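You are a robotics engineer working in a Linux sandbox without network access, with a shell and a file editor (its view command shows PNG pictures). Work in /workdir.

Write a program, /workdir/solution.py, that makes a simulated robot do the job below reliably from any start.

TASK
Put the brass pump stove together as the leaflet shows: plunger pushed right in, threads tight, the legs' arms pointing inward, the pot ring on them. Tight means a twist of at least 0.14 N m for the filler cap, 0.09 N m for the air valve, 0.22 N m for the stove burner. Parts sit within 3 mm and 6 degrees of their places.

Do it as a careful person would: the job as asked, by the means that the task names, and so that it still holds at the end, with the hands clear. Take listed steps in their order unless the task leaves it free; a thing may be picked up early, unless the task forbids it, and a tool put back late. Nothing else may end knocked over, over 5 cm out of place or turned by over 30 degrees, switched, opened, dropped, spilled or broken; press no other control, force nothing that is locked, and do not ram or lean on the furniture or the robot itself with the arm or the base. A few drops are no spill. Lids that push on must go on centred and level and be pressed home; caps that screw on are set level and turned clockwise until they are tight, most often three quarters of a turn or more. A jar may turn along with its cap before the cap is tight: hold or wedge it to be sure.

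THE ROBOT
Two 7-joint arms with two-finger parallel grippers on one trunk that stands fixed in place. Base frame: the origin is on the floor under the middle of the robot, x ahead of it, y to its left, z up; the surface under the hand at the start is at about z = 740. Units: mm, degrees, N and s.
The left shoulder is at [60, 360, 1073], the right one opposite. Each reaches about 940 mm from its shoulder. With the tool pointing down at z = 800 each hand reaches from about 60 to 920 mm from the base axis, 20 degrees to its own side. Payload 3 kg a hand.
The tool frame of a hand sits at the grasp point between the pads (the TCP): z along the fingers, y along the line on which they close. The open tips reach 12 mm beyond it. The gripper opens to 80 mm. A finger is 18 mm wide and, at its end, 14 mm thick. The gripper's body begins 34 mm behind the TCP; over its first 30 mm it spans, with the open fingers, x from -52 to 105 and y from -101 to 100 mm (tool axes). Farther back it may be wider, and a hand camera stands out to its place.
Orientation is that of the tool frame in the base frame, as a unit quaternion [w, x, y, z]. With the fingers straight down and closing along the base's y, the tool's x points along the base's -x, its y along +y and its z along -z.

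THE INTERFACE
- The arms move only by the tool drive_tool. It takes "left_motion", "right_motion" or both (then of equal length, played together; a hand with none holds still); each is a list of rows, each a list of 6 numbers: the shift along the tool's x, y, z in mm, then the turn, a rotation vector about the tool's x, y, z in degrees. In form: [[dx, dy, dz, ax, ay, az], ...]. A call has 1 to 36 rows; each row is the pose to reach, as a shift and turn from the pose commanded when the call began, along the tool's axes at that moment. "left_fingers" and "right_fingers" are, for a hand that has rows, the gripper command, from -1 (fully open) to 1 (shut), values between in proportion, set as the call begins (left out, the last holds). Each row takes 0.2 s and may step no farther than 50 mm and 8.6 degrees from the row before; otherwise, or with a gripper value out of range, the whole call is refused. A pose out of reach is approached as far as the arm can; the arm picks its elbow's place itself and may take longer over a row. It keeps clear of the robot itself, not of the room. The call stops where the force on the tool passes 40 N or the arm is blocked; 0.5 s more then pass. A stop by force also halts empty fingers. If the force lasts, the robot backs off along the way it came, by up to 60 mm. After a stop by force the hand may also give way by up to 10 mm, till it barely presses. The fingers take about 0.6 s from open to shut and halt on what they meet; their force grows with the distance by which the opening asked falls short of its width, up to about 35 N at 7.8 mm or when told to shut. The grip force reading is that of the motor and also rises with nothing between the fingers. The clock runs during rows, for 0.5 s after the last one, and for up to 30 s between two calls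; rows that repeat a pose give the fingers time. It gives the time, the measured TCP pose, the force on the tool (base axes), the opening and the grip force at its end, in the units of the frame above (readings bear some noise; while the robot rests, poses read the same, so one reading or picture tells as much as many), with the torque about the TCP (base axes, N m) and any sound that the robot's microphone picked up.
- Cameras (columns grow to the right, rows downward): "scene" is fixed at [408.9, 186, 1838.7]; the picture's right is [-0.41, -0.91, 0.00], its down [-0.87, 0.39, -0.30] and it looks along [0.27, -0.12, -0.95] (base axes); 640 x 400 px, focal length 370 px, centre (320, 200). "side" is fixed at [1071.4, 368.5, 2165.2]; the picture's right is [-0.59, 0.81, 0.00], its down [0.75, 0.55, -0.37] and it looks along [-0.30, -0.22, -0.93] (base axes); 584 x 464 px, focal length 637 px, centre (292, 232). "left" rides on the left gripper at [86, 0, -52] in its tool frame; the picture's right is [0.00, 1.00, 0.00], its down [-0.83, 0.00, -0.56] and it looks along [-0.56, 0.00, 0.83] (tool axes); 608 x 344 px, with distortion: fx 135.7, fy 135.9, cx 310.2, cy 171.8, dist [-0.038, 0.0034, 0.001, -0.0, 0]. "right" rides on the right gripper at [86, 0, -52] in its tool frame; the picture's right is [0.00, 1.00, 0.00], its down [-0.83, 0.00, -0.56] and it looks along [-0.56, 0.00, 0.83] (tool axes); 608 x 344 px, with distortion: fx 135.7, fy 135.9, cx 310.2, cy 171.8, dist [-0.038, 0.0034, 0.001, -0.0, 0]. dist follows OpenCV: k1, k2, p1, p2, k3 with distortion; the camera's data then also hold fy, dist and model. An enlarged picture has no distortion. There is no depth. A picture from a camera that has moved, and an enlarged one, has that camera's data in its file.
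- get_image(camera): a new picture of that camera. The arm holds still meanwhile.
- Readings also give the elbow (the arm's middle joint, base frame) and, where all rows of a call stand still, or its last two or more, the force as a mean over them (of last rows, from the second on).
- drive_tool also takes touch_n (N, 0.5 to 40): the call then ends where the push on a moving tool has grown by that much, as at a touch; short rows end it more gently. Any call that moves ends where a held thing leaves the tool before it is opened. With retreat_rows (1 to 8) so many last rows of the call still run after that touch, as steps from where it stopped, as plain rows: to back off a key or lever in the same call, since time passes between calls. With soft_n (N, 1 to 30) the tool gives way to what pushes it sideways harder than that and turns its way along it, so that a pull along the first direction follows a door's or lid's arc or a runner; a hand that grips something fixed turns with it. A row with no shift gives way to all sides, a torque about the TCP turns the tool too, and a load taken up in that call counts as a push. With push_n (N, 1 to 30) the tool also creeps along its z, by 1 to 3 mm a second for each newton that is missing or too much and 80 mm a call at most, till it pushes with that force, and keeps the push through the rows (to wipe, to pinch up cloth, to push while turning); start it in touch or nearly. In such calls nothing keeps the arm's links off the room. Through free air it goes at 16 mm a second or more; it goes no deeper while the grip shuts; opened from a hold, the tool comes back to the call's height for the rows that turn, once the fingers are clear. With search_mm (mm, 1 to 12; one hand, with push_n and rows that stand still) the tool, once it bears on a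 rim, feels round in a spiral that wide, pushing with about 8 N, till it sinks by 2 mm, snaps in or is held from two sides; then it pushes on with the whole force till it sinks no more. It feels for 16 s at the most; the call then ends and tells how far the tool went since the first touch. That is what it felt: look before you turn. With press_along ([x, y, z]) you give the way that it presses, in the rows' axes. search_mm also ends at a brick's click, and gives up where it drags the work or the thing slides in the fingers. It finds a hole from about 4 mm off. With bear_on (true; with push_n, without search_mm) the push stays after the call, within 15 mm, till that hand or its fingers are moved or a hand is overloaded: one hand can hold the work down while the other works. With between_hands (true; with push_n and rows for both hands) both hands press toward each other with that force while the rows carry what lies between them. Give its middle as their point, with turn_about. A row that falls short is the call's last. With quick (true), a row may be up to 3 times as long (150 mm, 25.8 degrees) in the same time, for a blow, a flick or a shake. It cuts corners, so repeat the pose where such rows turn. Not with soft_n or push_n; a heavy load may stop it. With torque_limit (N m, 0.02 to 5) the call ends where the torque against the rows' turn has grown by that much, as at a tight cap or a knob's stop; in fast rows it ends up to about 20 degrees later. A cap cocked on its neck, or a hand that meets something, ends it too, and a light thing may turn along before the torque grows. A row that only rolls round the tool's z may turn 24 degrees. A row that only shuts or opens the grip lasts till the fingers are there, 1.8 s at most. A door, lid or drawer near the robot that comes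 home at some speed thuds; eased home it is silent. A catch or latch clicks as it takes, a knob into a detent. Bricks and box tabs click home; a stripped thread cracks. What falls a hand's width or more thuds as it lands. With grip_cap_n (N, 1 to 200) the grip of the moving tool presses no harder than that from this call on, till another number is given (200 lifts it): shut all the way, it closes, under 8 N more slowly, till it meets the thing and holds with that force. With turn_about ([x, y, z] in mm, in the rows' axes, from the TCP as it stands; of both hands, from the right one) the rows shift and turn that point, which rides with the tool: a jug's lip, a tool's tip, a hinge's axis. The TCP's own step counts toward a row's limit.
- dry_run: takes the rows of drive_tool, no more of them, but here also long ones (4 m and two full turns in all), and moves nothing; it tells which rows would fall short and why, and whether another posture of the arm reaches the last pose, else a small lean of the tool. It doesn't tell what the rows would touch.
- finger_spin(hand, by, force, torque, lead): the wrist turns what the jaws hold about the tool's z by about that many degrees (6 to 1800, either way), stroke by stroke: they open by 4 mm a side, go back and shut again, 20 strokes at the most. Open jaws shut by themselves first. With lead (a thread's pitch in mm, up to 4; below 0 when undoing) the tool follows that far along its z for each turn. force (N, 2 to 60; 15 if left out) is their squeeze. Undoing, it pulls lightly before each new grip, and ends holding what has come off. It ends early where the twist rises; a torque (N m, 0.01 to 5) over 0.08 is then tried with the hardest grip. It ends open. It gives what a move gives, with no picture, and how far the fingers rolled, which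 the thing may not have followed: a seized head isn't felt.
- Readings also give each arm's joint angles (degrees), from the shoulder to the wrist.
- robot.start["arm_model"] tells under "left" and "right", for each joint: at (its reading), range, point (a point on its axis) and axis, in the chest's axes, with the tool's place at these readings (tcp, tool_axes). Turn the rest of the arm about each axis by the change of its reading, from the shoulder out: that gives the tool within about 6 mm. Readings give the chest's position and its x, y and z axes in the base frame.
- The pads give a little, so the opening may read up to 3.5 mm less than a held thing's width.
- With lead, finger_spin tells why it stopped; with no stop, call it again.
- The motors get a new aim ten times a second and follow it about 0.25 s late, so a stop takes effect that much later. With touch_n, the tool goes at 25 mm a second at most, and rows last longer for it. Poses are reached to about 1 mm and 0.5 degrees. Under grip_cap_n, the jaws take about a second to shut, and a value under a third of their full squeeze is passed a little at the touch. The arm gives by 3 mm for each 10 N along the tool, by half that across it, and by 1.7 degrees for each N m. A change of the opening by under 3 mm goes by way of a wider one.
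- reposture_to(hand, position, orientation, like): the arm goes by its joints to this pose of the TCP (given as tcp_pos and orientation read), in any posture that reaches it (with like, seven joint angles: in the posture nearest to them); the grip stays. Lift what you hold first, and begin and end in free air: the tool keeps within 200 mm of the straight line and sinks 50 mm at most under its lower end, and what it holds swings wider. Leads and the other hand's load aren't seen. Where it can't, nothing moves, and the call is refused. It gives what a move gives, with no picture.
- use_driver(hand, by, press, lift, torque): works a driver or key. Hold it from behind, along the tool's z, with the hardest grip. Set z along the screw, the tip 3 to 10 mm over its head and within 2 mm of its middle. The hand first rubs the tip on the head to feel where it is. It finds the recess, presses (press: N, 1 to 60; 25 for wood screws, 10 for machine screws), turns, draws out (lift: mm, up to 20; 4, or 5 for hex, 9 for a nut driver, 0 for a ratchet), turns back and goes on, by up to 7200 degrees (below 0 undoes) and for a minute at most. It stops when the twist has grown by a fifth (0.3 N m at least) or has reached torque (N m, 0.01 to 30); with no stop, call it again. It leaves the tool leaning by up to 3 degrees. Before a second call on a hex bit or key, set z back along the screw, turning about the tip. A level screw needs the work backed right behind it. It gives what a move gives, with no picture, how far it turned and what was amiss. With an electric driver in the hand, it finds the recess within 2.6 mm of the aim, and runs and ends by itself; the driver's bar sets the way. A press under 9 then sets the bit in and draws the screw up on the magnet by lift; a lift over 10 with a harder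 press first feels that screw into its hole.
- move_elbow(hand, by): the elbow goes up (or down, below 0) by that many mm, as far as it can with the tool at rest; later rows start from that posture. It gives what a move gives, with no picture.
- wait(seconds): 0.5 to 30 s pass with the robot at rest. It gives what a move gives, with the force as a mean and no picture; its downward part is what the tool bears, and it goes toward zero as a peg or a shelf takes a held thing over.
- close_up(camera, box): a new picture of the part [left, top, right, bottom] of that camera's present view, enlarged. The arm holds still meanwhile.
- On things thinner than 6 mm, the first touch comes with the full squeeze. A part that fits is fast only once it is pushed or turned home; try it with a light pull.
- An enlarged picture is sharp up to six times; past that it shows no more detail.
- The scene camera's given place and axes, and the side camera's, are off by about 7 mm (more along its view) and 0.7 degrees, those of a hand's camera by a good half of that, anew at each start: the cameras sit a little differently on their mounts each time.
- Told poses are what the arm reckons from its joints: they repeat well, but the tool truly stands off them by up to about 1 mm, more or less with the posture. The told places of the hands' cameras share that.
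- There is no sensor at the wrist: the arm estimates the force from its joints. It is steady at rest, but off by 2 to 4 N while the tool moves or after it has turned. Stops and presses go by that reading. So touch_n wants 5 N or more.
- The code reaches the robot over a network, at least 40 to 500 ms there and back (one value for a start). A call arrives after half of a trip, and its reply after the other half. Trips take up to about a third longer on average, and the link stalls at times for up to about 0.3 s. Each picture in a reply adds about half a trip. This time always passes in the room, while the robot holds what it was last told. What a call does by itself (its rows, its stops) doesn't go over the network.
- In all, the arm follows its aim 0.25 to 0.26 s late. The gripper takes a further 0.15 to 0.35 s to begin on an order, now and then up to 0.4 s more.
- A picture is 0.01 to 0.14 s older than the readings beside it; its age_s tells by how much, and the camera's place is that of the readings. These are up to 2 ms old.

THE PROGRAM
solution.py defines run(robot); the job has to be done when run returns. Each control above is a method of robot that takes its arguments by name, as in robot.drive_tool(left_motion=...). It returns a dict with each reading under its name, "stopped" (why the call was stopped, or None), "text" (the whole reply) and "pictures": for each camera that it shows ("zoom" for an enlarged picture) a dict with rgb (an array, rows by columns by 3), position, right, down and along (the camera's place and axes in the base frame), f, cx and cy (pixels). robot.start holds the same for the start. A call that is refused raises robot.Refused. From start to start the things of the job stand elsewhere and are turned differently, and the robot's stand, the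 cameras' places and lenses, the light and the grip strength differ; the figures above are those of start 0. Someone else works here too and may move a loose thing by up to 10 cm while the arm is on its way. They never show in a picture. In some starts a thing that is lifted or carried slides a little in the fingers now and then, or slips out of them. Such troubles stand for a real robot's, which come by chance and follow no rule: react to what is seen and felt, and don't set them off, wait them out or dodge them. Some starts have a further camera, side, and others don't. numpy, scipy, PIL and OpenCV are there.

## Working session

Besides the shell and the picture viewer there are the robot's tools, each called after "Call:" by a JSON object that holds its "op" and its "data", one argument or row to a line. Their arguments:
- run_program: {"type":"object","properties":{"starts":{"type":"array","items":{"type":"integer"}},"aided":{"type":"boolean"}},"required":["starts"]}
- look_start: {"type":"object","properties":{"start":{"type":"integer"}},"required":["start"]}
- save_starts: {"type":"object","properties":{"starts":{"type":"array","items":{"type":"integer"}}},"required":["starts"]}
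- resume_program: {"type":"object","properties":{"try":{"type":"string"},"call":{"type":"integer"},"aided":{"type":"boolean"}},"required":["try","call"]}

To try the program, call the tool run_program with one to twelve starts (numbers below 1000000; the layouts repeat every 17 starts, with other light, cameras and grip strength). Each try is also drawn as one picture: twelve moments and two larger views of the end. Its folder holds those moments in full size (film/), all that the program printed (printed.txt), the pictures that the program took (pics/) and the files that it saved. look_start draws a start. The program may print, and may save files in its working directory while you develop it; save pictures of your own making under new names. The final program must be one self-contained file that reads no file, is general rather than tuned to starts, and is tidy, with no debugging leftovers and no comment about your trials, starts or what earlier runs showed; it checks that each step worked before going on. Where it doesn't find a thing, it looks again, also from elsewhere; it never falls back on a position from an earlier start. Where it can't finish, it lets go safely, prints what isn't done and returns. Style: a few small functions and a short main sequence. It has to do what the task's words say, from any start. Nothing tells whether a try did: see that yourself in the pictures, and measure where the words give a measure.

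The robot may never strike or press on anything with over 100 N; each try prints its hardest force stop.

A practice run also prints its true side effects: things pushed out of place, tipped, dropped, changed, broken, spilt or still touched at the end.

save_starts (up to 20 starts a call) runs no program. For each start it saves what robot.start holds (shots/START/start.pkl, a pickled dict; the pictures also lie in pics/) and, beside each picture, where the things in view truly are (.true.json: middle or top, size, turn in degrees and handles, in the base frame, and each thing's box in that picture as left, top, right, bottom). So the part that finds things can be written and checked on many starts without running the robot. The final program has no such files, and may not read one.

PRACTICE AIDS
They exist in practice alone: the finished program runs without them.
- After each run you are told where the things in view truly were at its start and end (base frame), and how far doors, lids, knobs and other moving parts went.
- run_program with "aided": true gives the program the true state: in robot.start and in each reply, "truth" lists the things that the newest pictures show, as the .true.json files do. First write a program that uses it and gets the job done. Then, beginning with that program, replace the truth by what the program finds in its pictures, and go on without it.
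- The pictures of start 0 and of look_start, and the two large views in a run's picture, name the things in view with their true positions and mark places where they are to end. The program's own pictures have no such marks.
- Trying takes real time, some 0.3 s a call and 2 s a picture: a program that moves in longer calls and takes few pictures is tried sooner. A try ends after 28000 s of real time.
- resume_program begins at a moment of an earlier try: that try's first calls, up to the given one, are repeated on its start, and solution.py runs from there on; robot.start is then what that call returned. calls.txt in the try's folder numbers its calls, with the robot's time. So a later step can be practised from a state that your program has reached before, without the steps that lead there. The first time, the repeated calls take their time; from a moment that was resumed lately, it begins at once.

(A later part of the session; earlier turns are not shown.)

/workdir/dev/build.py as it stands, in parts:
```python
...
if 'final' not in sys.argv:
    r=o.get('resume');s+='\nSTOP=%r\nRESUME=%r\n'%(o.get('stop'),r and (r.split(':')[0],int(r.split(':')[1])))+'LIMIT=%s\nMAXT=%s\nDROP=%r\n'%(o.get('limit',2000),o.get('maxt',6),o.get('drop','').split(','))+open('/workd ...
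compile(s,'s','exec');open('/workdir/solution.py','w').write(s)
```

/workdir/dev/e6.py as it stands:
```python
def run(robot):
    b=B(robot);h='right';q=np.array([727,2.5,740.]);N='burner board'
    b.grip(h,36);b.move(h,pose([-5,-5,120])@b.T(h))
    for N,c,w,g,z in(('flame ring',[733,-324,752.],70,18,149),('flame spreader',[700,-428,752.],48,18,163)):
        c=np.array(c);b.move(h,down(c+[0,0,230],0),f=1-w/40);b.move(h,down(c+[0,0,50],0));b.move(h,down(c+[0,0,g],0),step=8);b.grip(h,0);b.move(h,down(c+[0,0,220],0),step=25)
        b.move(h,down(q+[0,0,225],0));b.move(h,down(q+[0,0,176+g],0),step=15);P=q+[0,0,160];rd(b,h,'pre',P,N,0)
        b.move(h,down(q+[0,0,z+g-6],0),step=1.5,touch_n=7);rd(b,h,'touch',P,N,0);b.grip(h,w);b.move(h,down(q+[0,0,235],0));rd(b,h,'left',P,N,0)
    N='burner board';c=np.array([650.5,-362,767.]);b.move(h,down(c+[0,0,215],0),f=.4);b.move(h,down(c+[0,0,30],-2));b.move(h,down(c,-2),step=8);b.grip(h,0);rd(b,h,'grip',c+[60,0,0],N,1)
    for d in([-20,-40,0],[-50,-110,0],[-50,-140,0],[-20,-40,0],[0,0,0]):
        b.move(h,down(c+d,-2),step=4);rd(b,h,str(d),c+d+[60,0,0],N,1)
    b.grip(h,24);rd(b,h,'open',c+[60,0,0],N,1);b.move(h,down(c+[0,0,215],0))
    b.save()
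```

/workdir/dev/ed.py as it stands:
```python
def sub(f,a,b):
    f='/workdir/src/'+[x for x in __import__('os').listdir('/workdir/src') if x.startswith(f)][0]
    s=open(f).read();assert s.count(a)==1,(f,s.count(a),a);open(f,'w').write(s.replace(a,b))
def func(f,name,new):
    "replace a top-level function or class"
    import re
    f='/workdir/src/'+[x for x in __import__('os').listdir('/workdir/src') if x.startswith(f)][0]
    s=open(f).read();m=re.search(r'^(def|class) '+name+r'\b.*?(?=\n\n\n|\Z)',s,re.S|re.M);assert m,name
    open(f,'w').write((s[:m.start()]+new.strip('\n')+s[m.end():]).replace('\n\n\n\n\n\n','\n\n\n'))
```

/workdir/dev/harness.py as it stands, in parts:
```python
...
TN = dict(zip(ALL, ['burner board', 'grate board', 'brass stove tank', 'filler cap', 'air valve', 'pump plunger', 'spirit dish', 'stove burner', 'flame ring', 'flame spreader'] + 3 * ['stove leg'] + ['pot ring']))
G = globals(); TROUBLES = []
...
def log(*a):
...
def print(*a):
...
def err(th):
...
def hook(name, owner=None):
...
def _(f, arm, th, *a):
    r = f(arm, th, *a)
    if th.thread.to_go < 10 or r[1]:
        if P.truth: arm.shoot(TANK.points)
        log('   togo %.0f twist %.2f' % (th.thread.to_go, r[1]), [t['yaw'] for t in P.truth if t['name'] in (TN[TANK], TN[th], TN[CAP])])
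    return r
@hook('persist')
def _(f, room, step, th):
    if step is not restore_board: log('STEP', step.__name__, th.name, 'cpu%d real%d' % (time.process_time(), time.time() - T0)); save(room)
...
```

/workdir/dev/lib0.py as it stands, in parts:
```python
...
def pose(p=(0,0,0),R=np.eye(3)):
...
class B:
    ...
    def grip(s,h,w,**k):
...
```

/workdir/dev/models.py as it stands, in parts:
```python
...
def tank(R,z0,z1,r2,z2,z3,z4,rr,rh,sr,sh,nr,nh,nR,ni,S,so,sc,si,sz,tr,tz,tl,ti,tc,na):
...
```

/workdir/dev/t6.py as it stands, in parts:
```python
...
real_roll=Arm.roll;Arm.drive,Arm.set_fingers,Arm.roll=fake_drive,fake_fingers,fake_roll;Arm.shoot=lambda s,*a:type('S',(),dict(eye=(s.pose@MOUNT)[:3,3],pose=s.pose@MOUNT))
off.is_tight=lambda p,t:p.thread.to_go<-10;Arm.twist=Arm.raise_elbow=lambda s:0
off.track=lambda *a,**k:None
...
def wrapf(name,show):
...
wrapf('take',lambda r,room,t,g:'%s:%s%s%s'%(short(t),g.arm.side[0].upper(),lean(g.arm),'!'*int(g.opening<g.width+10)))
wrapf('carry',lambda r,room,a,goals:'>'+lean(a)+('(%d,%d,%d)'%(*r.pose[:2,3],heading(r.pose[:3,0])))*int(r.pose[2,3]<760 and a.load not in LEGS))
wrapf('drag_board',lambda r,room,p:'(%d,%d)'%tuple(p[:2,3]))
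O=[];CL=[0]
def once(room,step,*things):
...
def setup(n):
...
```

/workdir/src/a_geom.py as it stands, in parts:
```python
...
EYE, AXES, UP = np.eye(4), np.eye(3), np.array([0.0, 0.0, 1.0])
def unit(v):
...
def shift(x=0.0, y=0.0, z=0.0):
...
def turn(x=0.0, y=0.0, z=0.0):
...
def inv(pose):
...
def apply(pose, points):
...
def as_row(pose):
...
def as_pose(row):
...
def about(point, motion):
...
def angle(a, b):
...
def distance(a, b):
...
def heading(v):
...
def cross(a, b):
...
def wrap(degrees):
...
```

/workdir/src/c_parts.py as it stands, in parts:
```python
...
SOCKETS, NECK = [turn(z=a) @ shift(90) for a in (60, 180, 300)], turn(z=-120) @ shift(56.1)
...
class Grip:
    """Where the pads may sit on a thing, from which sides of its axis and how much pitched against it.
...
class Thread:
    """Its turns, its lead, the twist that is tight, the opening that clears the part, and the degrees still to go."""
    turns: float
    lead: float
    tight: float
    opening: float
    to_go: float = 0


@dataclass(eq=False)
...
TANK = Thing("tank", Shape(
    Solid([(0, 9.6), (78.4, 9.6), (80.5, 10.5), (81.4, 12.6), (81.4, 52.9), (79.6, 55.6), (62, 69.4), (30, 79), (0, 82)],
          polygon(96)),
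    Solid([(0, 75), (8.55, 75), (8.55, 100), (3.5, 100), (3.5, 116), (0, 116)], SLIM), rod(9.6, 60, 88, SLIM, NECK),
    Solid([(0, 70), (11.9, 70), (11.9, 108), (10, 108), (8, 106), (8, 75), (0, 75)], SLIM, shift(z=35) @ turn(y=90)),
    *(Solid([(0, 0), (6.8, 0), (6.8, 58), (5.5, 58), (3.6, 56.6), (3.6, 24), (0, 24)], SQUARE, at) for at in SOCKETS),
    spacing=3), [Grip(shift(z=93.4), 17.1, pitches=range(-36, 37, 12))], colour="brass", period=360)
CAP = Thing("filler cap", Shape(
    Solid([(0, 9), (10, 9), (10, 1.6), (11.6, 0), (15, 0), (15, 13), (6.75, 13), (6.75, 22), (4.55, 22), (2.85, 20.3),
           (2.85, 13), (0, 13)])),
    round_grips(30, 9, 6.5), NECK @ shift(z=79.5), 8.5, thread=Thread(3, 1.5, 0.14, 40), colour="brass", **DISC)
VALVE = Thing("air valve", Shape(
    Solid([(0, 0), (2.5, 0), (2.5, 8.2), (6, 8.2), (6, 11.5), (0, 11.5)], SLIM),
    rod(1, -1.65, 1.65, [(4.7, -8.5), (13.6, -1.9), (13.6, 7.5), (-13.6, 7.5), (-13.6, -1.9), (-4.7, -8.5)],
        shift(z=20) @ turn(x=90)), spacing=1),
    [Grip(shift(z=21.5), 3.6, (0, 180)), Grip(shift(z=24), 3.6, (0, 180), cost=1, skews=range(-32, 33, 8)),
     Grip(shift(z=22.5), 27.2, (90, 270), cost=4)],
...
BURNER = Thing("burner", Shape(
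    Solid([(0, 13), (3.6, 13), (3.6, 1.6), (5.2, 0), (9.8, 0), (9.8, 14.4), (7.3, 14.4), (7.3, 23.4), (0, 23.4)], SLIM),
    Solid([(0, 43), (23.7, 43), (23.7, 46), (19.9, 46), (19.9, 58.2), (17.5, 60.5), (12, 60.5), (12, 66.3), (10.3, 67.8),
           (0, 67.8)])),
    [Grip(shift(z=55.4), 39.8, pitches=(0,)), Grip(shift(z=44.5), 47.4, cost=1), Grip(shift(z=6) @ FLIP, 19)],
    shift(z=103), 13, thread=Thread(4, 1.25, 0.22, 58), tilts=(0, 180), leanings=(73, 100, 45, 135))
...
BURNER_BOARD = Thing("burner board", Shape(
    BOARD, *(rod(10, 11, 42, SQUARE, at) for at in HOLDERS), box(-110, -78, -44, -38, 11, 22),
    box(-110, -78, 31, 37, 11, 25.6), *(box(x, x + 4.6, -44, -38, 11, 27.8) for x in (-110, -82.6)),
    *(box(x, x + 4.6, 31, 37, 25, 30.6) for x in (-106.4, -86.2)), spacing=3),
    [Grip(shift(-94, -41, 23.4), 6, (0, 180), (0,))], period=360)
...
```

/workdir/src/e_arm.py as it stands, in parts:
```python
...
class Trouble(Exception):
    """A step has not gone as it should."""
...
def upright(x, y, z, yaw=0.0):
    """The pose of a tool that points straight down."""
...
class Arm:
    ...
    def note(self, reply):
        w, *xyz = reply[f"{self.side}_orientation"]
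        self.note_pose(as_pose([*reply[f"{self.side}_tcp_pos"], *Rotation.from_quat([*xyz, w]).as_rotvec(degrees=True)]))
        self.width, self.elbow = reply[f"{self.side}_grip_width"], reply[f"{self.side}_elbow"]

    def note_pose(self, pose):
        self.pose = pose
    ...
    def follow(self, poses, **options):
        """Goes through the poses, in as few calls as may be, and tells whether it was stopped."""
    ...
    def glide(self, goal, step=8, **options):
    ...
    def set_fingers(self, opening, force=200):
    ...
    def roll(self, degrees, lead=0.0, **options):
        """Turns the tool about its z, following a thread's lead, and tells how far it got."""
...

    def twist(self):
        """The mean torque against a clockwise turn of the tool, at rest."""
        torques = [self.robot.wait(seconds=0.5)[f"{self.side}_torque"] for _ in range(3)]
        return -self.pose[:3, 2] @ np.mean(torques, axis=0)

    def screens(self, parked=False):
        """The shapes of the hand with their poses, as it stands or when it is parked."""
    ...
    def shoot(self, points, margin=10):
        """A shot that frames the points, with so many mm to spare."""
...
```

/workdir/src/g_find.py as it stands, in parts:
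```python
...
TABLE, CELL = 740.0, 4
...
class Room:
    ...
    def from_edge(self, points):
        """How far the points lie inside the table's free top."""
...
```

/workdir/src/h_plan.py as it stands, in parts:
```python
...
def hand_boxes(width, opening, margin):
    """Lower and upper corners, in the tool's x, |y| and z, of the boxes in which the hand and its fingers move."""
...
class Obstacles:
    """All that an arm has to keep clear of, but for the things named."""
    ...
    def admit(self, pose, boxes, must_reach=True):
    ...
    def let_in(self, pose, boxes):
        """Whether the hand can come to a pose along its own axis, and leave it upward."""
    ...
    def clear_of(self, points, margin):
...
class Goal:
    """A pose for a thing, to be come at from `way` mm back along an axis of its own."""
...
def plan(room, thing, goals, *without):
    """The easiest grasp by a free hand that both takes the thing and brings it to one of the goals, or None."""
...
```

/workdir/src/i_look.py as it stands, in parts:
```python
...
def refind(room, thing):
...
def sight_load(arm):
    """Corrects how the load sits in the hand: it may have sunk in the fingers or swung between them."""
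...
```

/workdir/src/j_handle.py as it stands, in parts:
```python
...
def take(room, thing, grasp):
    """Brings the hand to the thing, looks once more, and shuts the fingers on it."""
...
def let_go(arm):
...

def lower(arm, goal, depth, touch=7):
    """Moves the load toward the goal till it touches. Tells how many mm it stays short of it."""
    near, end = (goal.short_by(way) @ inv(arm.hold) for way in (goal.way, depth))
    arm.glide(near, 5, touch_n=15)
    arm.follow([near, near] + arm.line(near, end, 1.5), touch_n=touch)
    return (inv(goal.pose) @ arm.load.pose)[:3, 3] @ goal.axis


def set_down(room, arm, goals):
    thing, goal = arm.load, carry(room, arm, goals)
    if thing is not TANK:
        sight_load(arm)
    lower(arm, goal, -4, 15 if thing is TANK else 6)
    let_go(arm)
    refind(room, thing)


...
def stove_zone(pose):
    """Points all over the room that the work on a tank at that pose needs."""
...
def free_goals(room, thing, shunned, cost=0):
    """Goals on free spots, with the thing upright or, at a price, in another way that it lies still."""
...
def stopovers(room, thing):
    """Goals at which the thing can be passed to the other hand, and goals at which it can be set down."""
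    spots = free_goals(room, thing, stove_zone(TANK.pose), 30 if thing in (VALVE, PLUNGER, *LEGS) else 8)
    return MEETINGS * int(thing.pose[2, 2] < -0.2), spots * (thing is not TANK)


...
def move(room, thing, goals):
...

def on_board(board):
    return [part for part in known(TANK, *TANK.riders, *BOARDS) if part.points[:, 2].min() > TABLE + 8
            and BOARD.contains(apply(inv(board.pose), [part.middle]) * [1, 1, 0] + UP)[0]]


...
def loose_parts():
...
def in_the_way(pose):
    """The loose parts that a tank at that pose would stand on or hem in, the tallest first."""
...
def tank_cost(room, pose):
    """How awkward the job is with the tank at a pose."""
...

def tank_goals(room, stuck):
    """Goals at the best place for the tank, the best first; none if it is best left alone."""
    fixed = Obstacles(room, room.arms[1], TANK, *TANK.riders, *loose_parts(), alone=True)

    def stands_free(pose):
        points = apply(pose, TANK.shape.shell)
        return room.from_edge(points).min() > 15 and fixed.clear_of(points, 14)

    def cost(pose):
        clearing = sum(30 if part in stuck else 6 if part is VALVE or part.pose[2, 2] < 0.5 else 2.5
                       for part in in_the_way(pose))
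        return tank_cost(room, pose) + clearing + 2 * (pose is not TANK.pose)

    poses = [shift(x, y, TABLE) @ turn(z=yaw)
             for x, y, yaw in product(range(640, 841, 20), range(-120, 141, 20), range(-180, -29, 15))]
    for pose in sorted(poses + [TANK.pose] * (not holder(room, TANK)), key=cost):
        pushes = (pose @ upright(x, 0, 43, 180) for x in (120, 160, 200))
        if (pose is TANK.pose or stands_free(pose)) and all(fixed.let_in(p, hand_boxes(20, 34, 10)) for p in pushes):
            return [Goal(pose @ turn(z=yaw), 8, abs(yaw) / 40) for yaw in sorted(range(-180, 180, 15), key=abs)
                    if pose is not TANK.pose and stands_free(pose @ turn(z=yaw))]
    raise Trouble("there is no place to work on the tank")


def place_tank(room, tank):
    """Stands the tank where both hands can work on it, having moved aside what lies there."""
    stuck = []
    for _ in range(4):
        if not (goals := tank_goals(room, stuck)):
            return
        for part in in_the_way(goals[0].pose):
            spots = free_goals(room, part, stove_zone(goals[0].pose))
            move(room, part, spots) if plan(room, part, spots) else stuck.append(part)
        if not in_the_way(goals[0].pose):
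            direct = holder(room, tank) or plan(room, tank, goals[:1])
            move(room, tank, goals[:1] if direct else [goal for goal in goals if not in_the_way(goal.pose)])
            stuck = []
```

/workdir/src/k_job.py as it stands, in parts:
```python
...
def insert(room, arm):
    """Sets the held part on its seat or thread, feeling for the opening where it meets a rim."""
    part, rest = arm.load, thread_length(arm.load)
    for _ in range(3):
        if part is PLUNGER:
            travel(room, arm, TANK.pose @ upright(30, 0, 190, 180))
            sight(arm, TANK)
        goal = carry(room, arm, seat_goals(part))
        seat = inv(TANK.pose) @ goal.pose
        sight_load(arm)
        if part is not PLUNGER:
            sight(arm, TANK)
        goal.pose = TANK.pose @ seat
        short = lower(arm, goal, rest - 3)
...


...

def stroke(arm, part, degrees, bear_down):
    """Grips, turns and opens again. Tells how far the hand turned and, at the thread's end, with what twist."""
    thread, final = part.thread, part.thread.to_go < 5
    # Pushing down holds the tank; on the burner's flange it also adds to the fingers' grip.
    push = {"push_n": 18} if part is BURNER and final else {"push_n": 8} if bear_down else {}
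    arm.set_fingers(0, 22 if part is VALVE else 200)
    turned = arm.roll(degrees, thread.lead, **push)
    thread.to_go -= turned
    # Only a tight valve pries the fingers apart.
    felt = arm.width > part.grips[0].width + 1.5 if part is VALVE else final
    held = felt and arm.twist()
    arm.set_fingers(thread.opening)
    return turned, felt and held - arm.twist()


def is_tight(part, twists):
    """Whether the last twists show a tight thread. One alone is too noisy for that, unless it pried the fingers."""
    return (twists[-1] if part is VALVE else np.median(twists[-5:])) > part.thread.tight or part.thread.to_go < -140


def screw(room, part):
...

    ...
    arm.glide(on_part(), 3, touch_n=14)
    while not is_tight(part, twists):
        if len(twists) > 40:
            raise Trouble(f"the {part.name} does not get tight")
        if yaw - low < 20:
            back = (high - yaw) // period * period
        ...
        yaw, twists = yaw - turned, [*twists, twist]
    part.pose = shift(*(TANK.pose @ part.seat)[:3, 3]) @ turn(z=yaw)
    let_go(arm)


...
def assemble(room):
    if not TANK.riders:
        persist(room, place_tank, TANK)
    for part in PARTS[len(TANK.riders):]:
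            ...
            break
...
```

```bash
cd /workdir
cat > /tmp/e.py <<'EOF'
import sys;sys.path.insert(0,'/workdir/dev')
from ed import *
func('k','stroke','''
def stroke(arm, part, degrees, bear_down):
    """Grips, turns and opens again. Tells how far the hand turned, and against what twist at the end."""
    thread, final = part.thread, part.thread.to_go < 5
    # Pushing down holds the tank; on the burner's flange it also adds to the fingers' grip.
    push = {"push_n": 12} if part is BURNER and final else {"push_n": 8} if bear_down else {}
    arm.set_fingers(0, 22 if part is VALVE else 200)
    turned = arm.roll(degrees, thread.lead, **push)
    thread.to_go -= turned
    # Only a tight valve pries the fingers apart.
    felt, held = arm.width > part.grips[0].width + 1.5 if part is VALVE else final, arm.twist
    arm.set_fingers(thread.opening)
    return turned, felt * (held - arm.twist)
''')
sub('k',''' or part.thread.to_go < -140''','')
sub('k','''    while not is_tight(part, twists):
        if len(twists) > 40:
            raise Trouble(f"the {part.name} does not get tight")
''','''    while not is_tight(part, twists) and thread.to_go > -360 and len(twists) < 80:
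''')
sub('k','''    part.pose = shift(*(TANK.pose @ part.seat)[:3, 3]) @ turn(z=yaw)
''','''    part.pose, thread.felt_tight = shift(*(TANK.pose @ part.seat)[:3, 3]) @ turn(z=yaw), is_tight(part, twists)
''')
sub('c','''    to_go: float = 0
''','''    to_go: float = 0
    felt_tight: bool = False
''')
sub('e','''
    def twist(self):
        """The mean torque against a clockwise turn of the tool, at rest."""
        torques = [self.robot.wait(seconds=0.5)[f"{self.side}_torque"] for _ in range(3)]
        return -self.pose[:3, 2] @ np.mean(torques, axis=0)
''','')
sub('e','''reply[f"{self.side}_elbow"]
''','''reply[f"{self.side}_elbow"]
        self.twist = -self.pose[:3, 2] @ reply[f"{self.side}_torque"]
''')
EOF
python /tmp/e.py; python - <<'EOF'
f='/workdir/dev/harness.py';s=open(f).read()
s=s.replace("""    r = f(arm, th, *a)
    if th.thread.to_go < 10 or r[1]:
        if P.truth: arm.shoot(TANK.points)
        log('   togo %.0f twist %.2f' % (th.thread.to_go, r[1]), [t['yaw'] for t in P.truth if t['name'] in (TN[TANK], TN[th], TN[CAP])])
    return r
""","""    r = f(arm, th, *a)
    log('   %s%.0f' % ('T' if r[1] else 't', 100 * (G['TW'] - arm.twist)))
    return r
@hook('roll', Arm)
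def _(f, arm, *a, **k):
    r = f(arm, *a, **k); G['TW'] = arm.twist; return r
""")
open(f,'w').write(s)
EOF
sed -i 's/Arm.twist=Arm.raise_elbow=lambda s:0/Arm.raise_elbow=lambda s:0/' dev/t6.py
cat > dev/x2.py <<'EOF'
def experiment(room):
    for k in range(4):
        g = plan(room, TANK, [Goal(TANK.pose)]); take(room, TANK, g); a = g.arm; p = a.pose; out = []
        try:
            for z in (6, 12, 24, 36, 45, 45, 45):
                a.glide(shift(z=z) @ p, 6); a.shoot(TANK.points)
                out.append((z, P.last[a.side + '_ft_force'][2], [t['centre'][2] - 798 for t in P.truth if t['name'] == TN[TANK]][0]))
            a.glide(p, 4)
        except Trouble as e: out.append(str(e))
        log('X', out); let_go(a); refind(room, TANK)
EOF
python dev/build.py resume=029_start7:165 exp=dev/x2.py
```

```text
(no output)
```

Call:
{"op": "resume_program", "data": {
  "try": "029_start7",
  "call": 165,
  "aided": true
}}

```text
start 7: the program ran to its end; ended at 540 s after 74 calls; force stops 0; side effects: none; picture: runs/031_start7/film.png
truly, at the start (base frame, mm): brass stove tank middle [865.0, 10.0, 798.0], turned -90.0 degrees; pump plunger middle [649.0, -307.0, 773.0], turned -178.0 degrees; spirit dish middle [633.0, 99.0, 746.0], turned 39.0 degrees; flame ring middle [728.0, -299.0, 761.0], turned -88.0 degrees; flame spreader middle [660.0, -77.0, 748.0], turned 142.0 degrees; stove leg middle [822.0, -276.0, 838.0], turned 2.0 degrees; stove leg middle [823.0, -336.0, 838.0], turned 2.0 degrees; stove leg middle [825.0, -396.0, 838.0], turned 2.0 degrees; pot ring middle [799.0, 288.0, 768.0], turned -90.0 degrees; filler cap middle [760.0, 155.0, 757.0], turned 71.0 degrees; air valve middle [572.0, 221.0, 754.0],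 turned 66.0 degrees; stove burner middle [733.0, -97.0, 774.0], turned -152.0 degrees; grate board middle [754.0, 288.0, 752.0], turned -90.0 degrees; burner board middle [743.0, -298.0, 761.0], turned -88.0 degrees
truly, at the end (base frame, mm): brass stove tank middle [668.0, -53.0, 798.0], turned -78.0 degrees; pump plunger middle [649.0, -307.0, 773.0], turned -178.0 degrees; spirit dish middle [633.0, 99.0, 746.0], turned 39.0 degrees; flame ring middle [728.0, -299.0, 761.0], turned -88.0 degrees; flame spreader middle [671.0, 204.0, 760.0], turned 141.0 degrees; stove leg middle [822.0, -276.0, 838.0], turned 2.0 degrees; stove leg middle [823.0, -336.0, 838.0], turned 2.0 degrees; stove leg middle [825.0, -396.0, 838.0], turned 2.0 degrees; pot ring middle [799.0, 288.0, 768.0], turned -90.0 degrees; filler cap middle [760.0, 155.0, 757.0], turned 71.0 degrees; air valve middle [572.0, 221.0, 754.0], turned 66.0 degrees; stove burner middle [703.0, -483.0, 774.0], turned 163.0 degrees; grate board middle [754.0, 288.0, 752.0], turned -90.0 degrees; burner board middle [743.0, -298.0, 761.0], turned -88.0 degrees; stove leaflet middle [1067.0, 73.0, 873.0], turned -90.0 degrees
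```

```bash
cd /workdir; grep -E " X |stop s|take" runs/031_start7/log.txt | cut -c1-230
```

```text
#165 394s  take tank left [  0.   -0.  -34.2] at [-0. -0. 97.] open33 cost0.0
#176 415s X [(6, -6.9, 0.0), (12, -8.4, 0.0), 'the tank has slipped out of the fingers']
#183 429s  take tank left [  0.   -0.  -34.2] at [-0. -0. 97.] open33 cost0.0
#194 450s X [(6, -8.0, 0.0), (12, -7.2, 0.0), 'the tank has slipped out of the fingers']
#201 464s  take tank left [  0.   -0.  -33.4] at [-0. -0. 97.] open33 cost0.0
#210 484s X [(6, -9.9, 0.0), 'the tank has slipped out of the fingers']
#217 498s  take tank left [  0.    0.  -34.2] at [-0. -0. 97.] open33 cost0.0
#232 525s    stop stopped in row 1 (left hand): the held thing left the tool; the commanded p
#232 525s X [(6, -9.5, 0.0), (12, -16.5, 14.0), (24, -16.9, 20.0), (36, -15.2, 8.0), 'the tank has slipped out of the fingers']
```

```bash
cd /workdir
cat > /tmp/e.py <<'EOF'
import sys;sys.path.insert(0,'/workdir/dev')
from ed import *
sub('c','''    spacing=3), [Grip(shift(z=93.4), 17.1, pitches=range(-36, 37, 12))], colour="brass", period=360)''','''    spacing=3),
    [Grip(shift(99, 0, 37), 23.8, (0, 180), range(-36, 37, 12)),
     *(Grip(at @ shift(out, 0, 50), 13.6, (0, 180), range(-36, 37, 12), out) for at in SOCKETS for out in (2.5, 5))],
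    colour="brass", period=360)''')
sub('j','''def on_board(board):''','''def slide_path(start, end):
    """The poses of a thing on its straight way over the table."""
    way, yaw = end[:3, 3] - start[:3, 3], wrap(heading(end[:3, 0]) - heading(start[:3, 0]))
    shares = np.linspace(0, 1, int(abs(yaw) / 4 + np.linalg.norm(way) / 7) + 3)[1:]
    return [shift(*share * way) @ start @ turn(z=share * yaw) for share in shares]


def on_board(board):''')
EOF
python /tmp/e.py
cat > dev/x2.py <<'EOF'
def experiment(room):
    grips = TANK.grips
    for use in (grips[1:], grips[:1]):
        TANK.grips = use; T = TANK.pose
        g = plan(room, TANK, [Goal(T @ turn(z=-80), 0)]); take(room, TANK, g); a = g.arm; t = unit(cross(UP, a.pose[:3, 3] - T[:3, 3]) * [1, 1, 0]); t *= np.sign(t @ [1, 1, 0])
        for goal in (shift(*70 * t) @ T, T, T @ turn(z=-80), shift(60, 40) @ T, T):
            a.follow([p @ inv(a.hold) for p in slide_path(TANK.pose, goal)]); a.shoot(TANK.points)
            log('X', a.width, '%.2f' % a.twist, P.last[a.side + '_ft_force'], err(TANK))
        let_go(a); refind(room, TANK)
EOF
python dev/build.py resume=029_start7:165 exp=dev/x2.py
```

```text
(no output)
```

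Call:
{"op": "resume_program", "data": {
  "try": "029_start7",
  "call": 165,
  "aided": true
}}

```text
start 7: the program ran to its end; ended at 427 s after 13 calls; force stops 0; side effects: none; picture: runs/032_start7/film.png
truly, at the start (base frame, mm): brass stove tank middle [865.0, 10.0, 798.0], turned -90.0 degrees; pump plunger middle [649.0, -307.0, 773.0], turned -178.0 degrees; spirit dish middle [633.0, 99.0, 746.0], turned 39.0 degrees; flame ring middle [728.0, -299.0, 761.0], turned -88.0 degrees; flame spreader middle [660.0, -77.0, 748.0], turned 142.0 degrees; stove leg middle [822.0, -276.0, 838.0], turned 2.0 degrees; stove leg middle [823.0, -336.0, 838.0], turned 2.0 degrees; stove leg middle [825.0, -396.0, 838.0], turned 2.0 degrees; pot ring middle [799.0, 288.0, 768.0], turned -90.0 degrees; filler cap middle [760.0, 155.0, 757.0], turned 71.0 degrees; air valve middle [572.0, 221.0, 754.0], turned 66.0 degrees; stove burner middle [733.0, -97.0, 774.0], turned -152.0 degrees; grate board middle [754.0, 288.0, 752.0], turned -90.0 degrees; burner board middle [743.0, -298.0, 761.0], turned -88.0 degrees
truly, at the end (base frame, mm): brass stove tank middle [632.0, -39.0, 796.0], turned -111.0 degrees; pump plunger middle [649.0, -307.0, 773.0], turned -178.0 degrees; spirit dish middle [632.0, 100.0, 746.0], turned 40.0 degrees; flame ring middle [728.0, -299.0, 761.0], turned -88.0 degrees; flame spreader middle [671.0, 204.0, 760.0], turned 141.0 degrees; stove leg middle [822.0, -276.0, 838.0], turned 2.0 degrees; stove leg middle [823.0, -336.0, 838.0], turned 2.0 degrees; stove leg middle [825.0, -396.0, 838.0], turned 2.0 degrees; pot ring middle [799.0, 288.0, 768.0], turned -90.0 degrees; filler cap middle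 [760.0, 155.0, 757.0], turned 71.0 degrees; air valve middle [572.0, 221.0, 754.0], turned 66.0 degrees; stove burner middle [703.0, -483.0, 774.0], turned 163.0 degrees; burner board middle [743.0, -298.0, 761.0], turned -88.0 degrees; stove leaflet middle [1067.0, 73.0, 873.0], turned -90.0 degrees; grate board middle [754.0, 288.0, 752.0], turned -90.0 degrees
CRASH Trouble('the tank has slipped out of the fingers') [('experiment', 1773), ('follow', 582), ('drive', 574)]
```

```bash
cd /workdir; grep -E " X |stop s|take|width|!!" runs/032_start7/log.txt | cut -c1-130
```

```text
#165 394s  take tank right [  0.   -0.  160.8] at [46.3 80.1 53.6] open30 cost3.4
#171 409s    width 13.6
#173 413s X 17.1 0.49 [-1.1, -7.5, -0.3] ERR[ 5.1 25.5 -1.1] tilt 0/0 yaw-16.4
#175 417s X 14.3 -0.34 [2.9, 4.4, 1.2] ERR[-0.7 -3.5 -0.7] tilt 0/0 yaw2.6
#177 423s X 17.8 0.16 [2.5, -3.3, 1.3] ERR[42.2  0.9  2.4] tilt 1/2 yaw-27.7
#178 426s    stop stopped in row 11 (right hand): the held thing left the tool; the commanded
#178 426s !! CRASH Trouble('the tank has slipped out of the fingers') [('experiment', 1773), ('follow', 582), ('drive', 574)]
```

```bash
cd /workdir
cp -r src src_lift; cat > /tmp/e.py <<'EOF'
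import sys;sys.path.insert(0,'/workdir/dev')
from ed import *
func('j','slide_path','')
sub('c','''Grip(at @ shift(out, 0, 50), 13.6, (0, 180), range(-36, 37, 12), out) for at in SOCKETS for out in (2.5, 5))''','''Grip(at @ shift(3, 0, 50), 13.6, (0, 180), range(-36, 37, 12)) for at in SOCKETS)''')
func('j','tank_goals','''
def stands_free(room, obstacles, pose, margin):
    points = apply(pose, TANK.shape.shell)
    return room.from_edge(points[points[:, 2] < TABLE + 15]).min() > 18 and obstacles.clear_of(points, margin)


def tank_place(room, stuck):
    """The best pose for the tank, or None if it is best left alone."""
    fixed = Obstacles(room, room.arms[1], TANK, *TANK.riders, *loose_parts(), alone=True)

    def cost(pose):
        clearing = sum(30 if part in stuck else 6 if part is VALVE or part.pose[2, 2] < 0.5 else 2.5
                       for part in in_the_way(pose))
        return tank_cost(room, pose) + clearing + 2 * (pose is not TANK.pose)

    poses = [shift(x, y, TABLE) @ turn(z=yaw)
             for x, y, yaw in product(range(640, 841, 20), range(-120, 141, 20), range(-180, -29, 15))]
    for pose in sorted([*poses, TANK.pose], key=cost):
        pushes = (pose @ upright(x, 0, 43, 180) for x in (120, 160, 200))
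        if ((pose is TANK.pose or stands_free(room, fixed, pose, 14))
                and all(fixed.let_in(push, hand_boxes(20, 34, 10)) for push in pushes)):
            return pose
    raise Trouble("there is no place to work on the tank")


def tow_paths(grip):
    """The ways that the tank goes of its own accord when led by a grip: it swings about its far side, and trails."""
    out = unit(grip.at[:3, 3] * [1, 1, 0])
    for swing, pull in product(range(-120, 121, 10), range(0, 201, 20)):
        path = [TANK.pose @ about(-90 * out, turn(z=yaw)) for yaw in np.linspace(0, swing, abs(swing) // 3 + 1)]
        yield path + [path[-1] @ shift(*way * out) for way in range(10, pull + 1, 10)]


def tow_tank(room, goal):
    """Leads the tank nearer to a pose, by its pump tube or a socket. Tells whether there was a way."""
    def off(pose):
        return distance(pose[:3, 3], goal[:3, 3]) + 2.5 * angle(pose[:3, 0], goal[:3, 0])

    obstacles = {arm: Obstacles(room, arm, TANK, *TANK.riders) for arm in room.arms}
    tows = [(grip, path) for grip in TANK.grips for path in tow_paths(grip) if off(path[-1]) < off(TANK.pose) - 8]
    for grip, path in sorted(tows, key=lambda tow: off(tow[1][-1])):
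        free = all(stands_free(room, obstacles[room.arms[0]], path[k], min(2 * k, 14)) for k in range(len(path))[:0:-2])
        grasp = free and plan(room, replace(TANK, grips=[grip]), [Goal(path[-1], 0)], TANK, *TANK.riders)
        if grasp and all(obstacles[grasp.arm].admit(pose @ grasp.at, hand_boxes(0, grip.width, 6)) for pose in path):
            drag(room, TANK, grasp, path)
            return True
    return False
''')
func('j','place_tank','''
def place_tank(room, tank):
    """Stands the tank where both hands can work on it, having moved aside what lies there."""
    stuck = []
    for _ in range(16):
        goal = tank_place(room, stuck)
        blocking = [part for part in in_the_way(goal) if part not in stuck]
        if not blocking and goal is not tank.pose:
            if tow_tank(room, goal):
                stuck = []
                continue
            blocking = [part for part in loose_parts() if part not in stuck and distance(part.middle, tank.middle) < 190]
        if goal is tank.pose or not blocking:
            return
        spots = free_goals(room, blocking[0], np.r_[stove_zone(goal), stove_zone(tank.pose)])
        if plan(room, blocking[0], spots):
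            move(room, blocking[0], spots)
        else:
            stuck.append(blocking[0])
''')
func('j','drag_board','''
def drag(room, thing, grasp, path):
    """Slides a thing over the table, through the poses of the path."""
    take(room, thing, grasp)
    grasp.arm.follow([thing.pose @ inv(path[0]) @ pose @ inv(grasp.arm.hold) for pose in path], touch_n=25)
    let_go(grasp.arm)
    refind(room, thing)


def drag_board(room, pose):
    """Slides the burner board to a pose by the plunger's empty cradle."""
    board = BURNER_BOARD
    board.riders = on_board(board)
    if not (grasp := plan(room, board, [Goal(pose, 0)])):
        raise Trouble("the burner board cannot be taken hold of")
    drag(room, board, grasp, [board.pose @ as_pose(k / 30 * as_row(inv(board.pose) @ pose)) for k in range(31)])
    board.riders = ()
''')
sub('j','''    if thing is not TANK:
        sight_load(arm)
    lower(arm, goal, -4, 15 if thing is TANK else 6)''','''    sight_load(arm)
    lower(arm, goal, -4)''')
sub('j','def lower(arm, goal, depth, touch=7):','def lower(arm, goal, depth):')
sub('j','touch_n=touch)','touch_n=7)')
sub('j',', spots * (thing is not TANK)',', spots')
EOF
python /tmp/e.py; cat > dev/t7.py <<'EOF'
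# offline: only the placing of the tank
from t6 import *
wrapf('drag',lambda r,room,t,g,p:'(%d,%d,%d)'%(*t.pose[:2,3],heading(t.pose[:3,0])))
for n in sys.argv[1:]:
    O.clear();CL[0]=0;t0=time.time();r,room=setup(n);s='(%d,%d,%d)'%(*TANK.pose[:2,3],heading(TANK.pose[:3,0]))
    once(room,place_tank,TANK);g=tank_place(room,[])
    print(n,'cpu%d'%(time.time()-t0),s,' '.join(O).replace('tank:','').replace(' (','(').replace(' >','>'),'cost %.1f'%tank_cost(room,TANK.pose),'' if g is TANK.pose else 'NOT THERE (%d,%d,%d)'%(*g[:2,3],heading(g[:3,0])),flush=True)
EOF
cd dev; export OMP_NUM_THREADS=1; (python t7.py 0 1 2 3 4 5 6 7 8 > /tmp/a.txt 2>&1 & python t7.py 9 10 11 12 13 14 15 16 > /tmp/b.txt 2>&1; wait); cat /tmp/a.txt /tmp/b.txt
```

```text
0 cpu78 (864,12,-66) burn:L>(656,156,0) dish:R>(720,-484,-45) R^11(766,-60,-76) R(739,-59,-86) R^11(708,-55,-106) R^11(685,-68,-116) valv:L^11>^11(752,156,45) L(681,-24,-106) cost 0.3 
1 cpu6 (777,104,-108) L(671,44,-98) R(679,57,-88) cost 1.3 NOT THERE (660,60,-90)
2 cpu39 (775,5,86) burn:R>(736,-484,-45) L^11(660,-96,-173) R(669,-57,-153) R(740,-30,-103) L(707,-8,-83) cost 1.3 
3 cpu8 (805,83,16) L(683,85,6) L(727,43,-33) R(661,79,-83) cost 1.1 
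4 cpu7 (704,34,138) L(643,25,178) R(733,23,-121) L(688,36,-91) cost 1.2 
5 cpu34 (864,-1,-77) burn:L^42>^30(656,508,-90) spre:R>(704,-468,-45) R(663,-51,-97) R(671,-37,-87) cost 0.1 
6 cpu3 (819,12,-138) L(718,-54,-108) cost 2.6 
7 cpu41 (865,15,-90) burn:R>(720,-484,-45) spre:L>(656,204,0) R(670,-38,-100) cost 0.1 
8 cpu21 (884,33,-100) burn:R>(688,-420,-45) R^11(682,15,-110) cost 1.1 
9 cpu44 (844,-22,31) dish:L>(768,444,45) R(670,18,1) L(704,-13,-28) R(659,-2,-58) R(654,-33,-78) cost 0.1 
10 cpu3 (778,27,-112) L(705,-12,-102) cost 1.2 
11 cpu5 (698,-2,-3) L(748,72,-63) R(661,46,-83) cost 0.3 
12 cpu88 (795,-69,178) burn:L>^89 burn:R^89>(640,-532,45) dish:L>(640,540,180) L^11(660,-26,168) R(762,-37,-121) L(684,-65,-111) L(677,-21,-101) cost 0.1 
13 cpu15 (810,9,-147) burn:L^22!>^84 L(681,-42,-117) cost 1.7 
14 cpu8 (771,44,138) L(669,-10,-141) R(723,18,-101) L(677,-23,-91) L(677,-3,-91) cost 0.0 
15 cpu24 (821,99,-180) cap:L>(704,316,45) L(696,21,-119) L(689,46,-109) L(658,51,-89) L(683,59,-79) cost 2.0 
16 cpu13 (795,-13,20) R(673,-19,10) L(692,54,-39) R(650,-17,-49) L(708,4,-89) cost 1.2 
```

```bash
cd /workdir && ls && wc -l src/*.py
```

```text
dev
lay.py
mont.py
pics
runs
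shots
solution.py
src
src_lift
start0
v
   87 src/a_geom.py
   96 src/b_shape.py
  134 src/c_parts.py
  160 src/d_vision.py
  162 src/e_arm.py
   54 src/f_calib.py
  163 src/g_find.py
  190 src/h_plan.py
  144 src/i_look.py
  287 src/j_handle.py
  189 src/k_job.py
 1666 total
```

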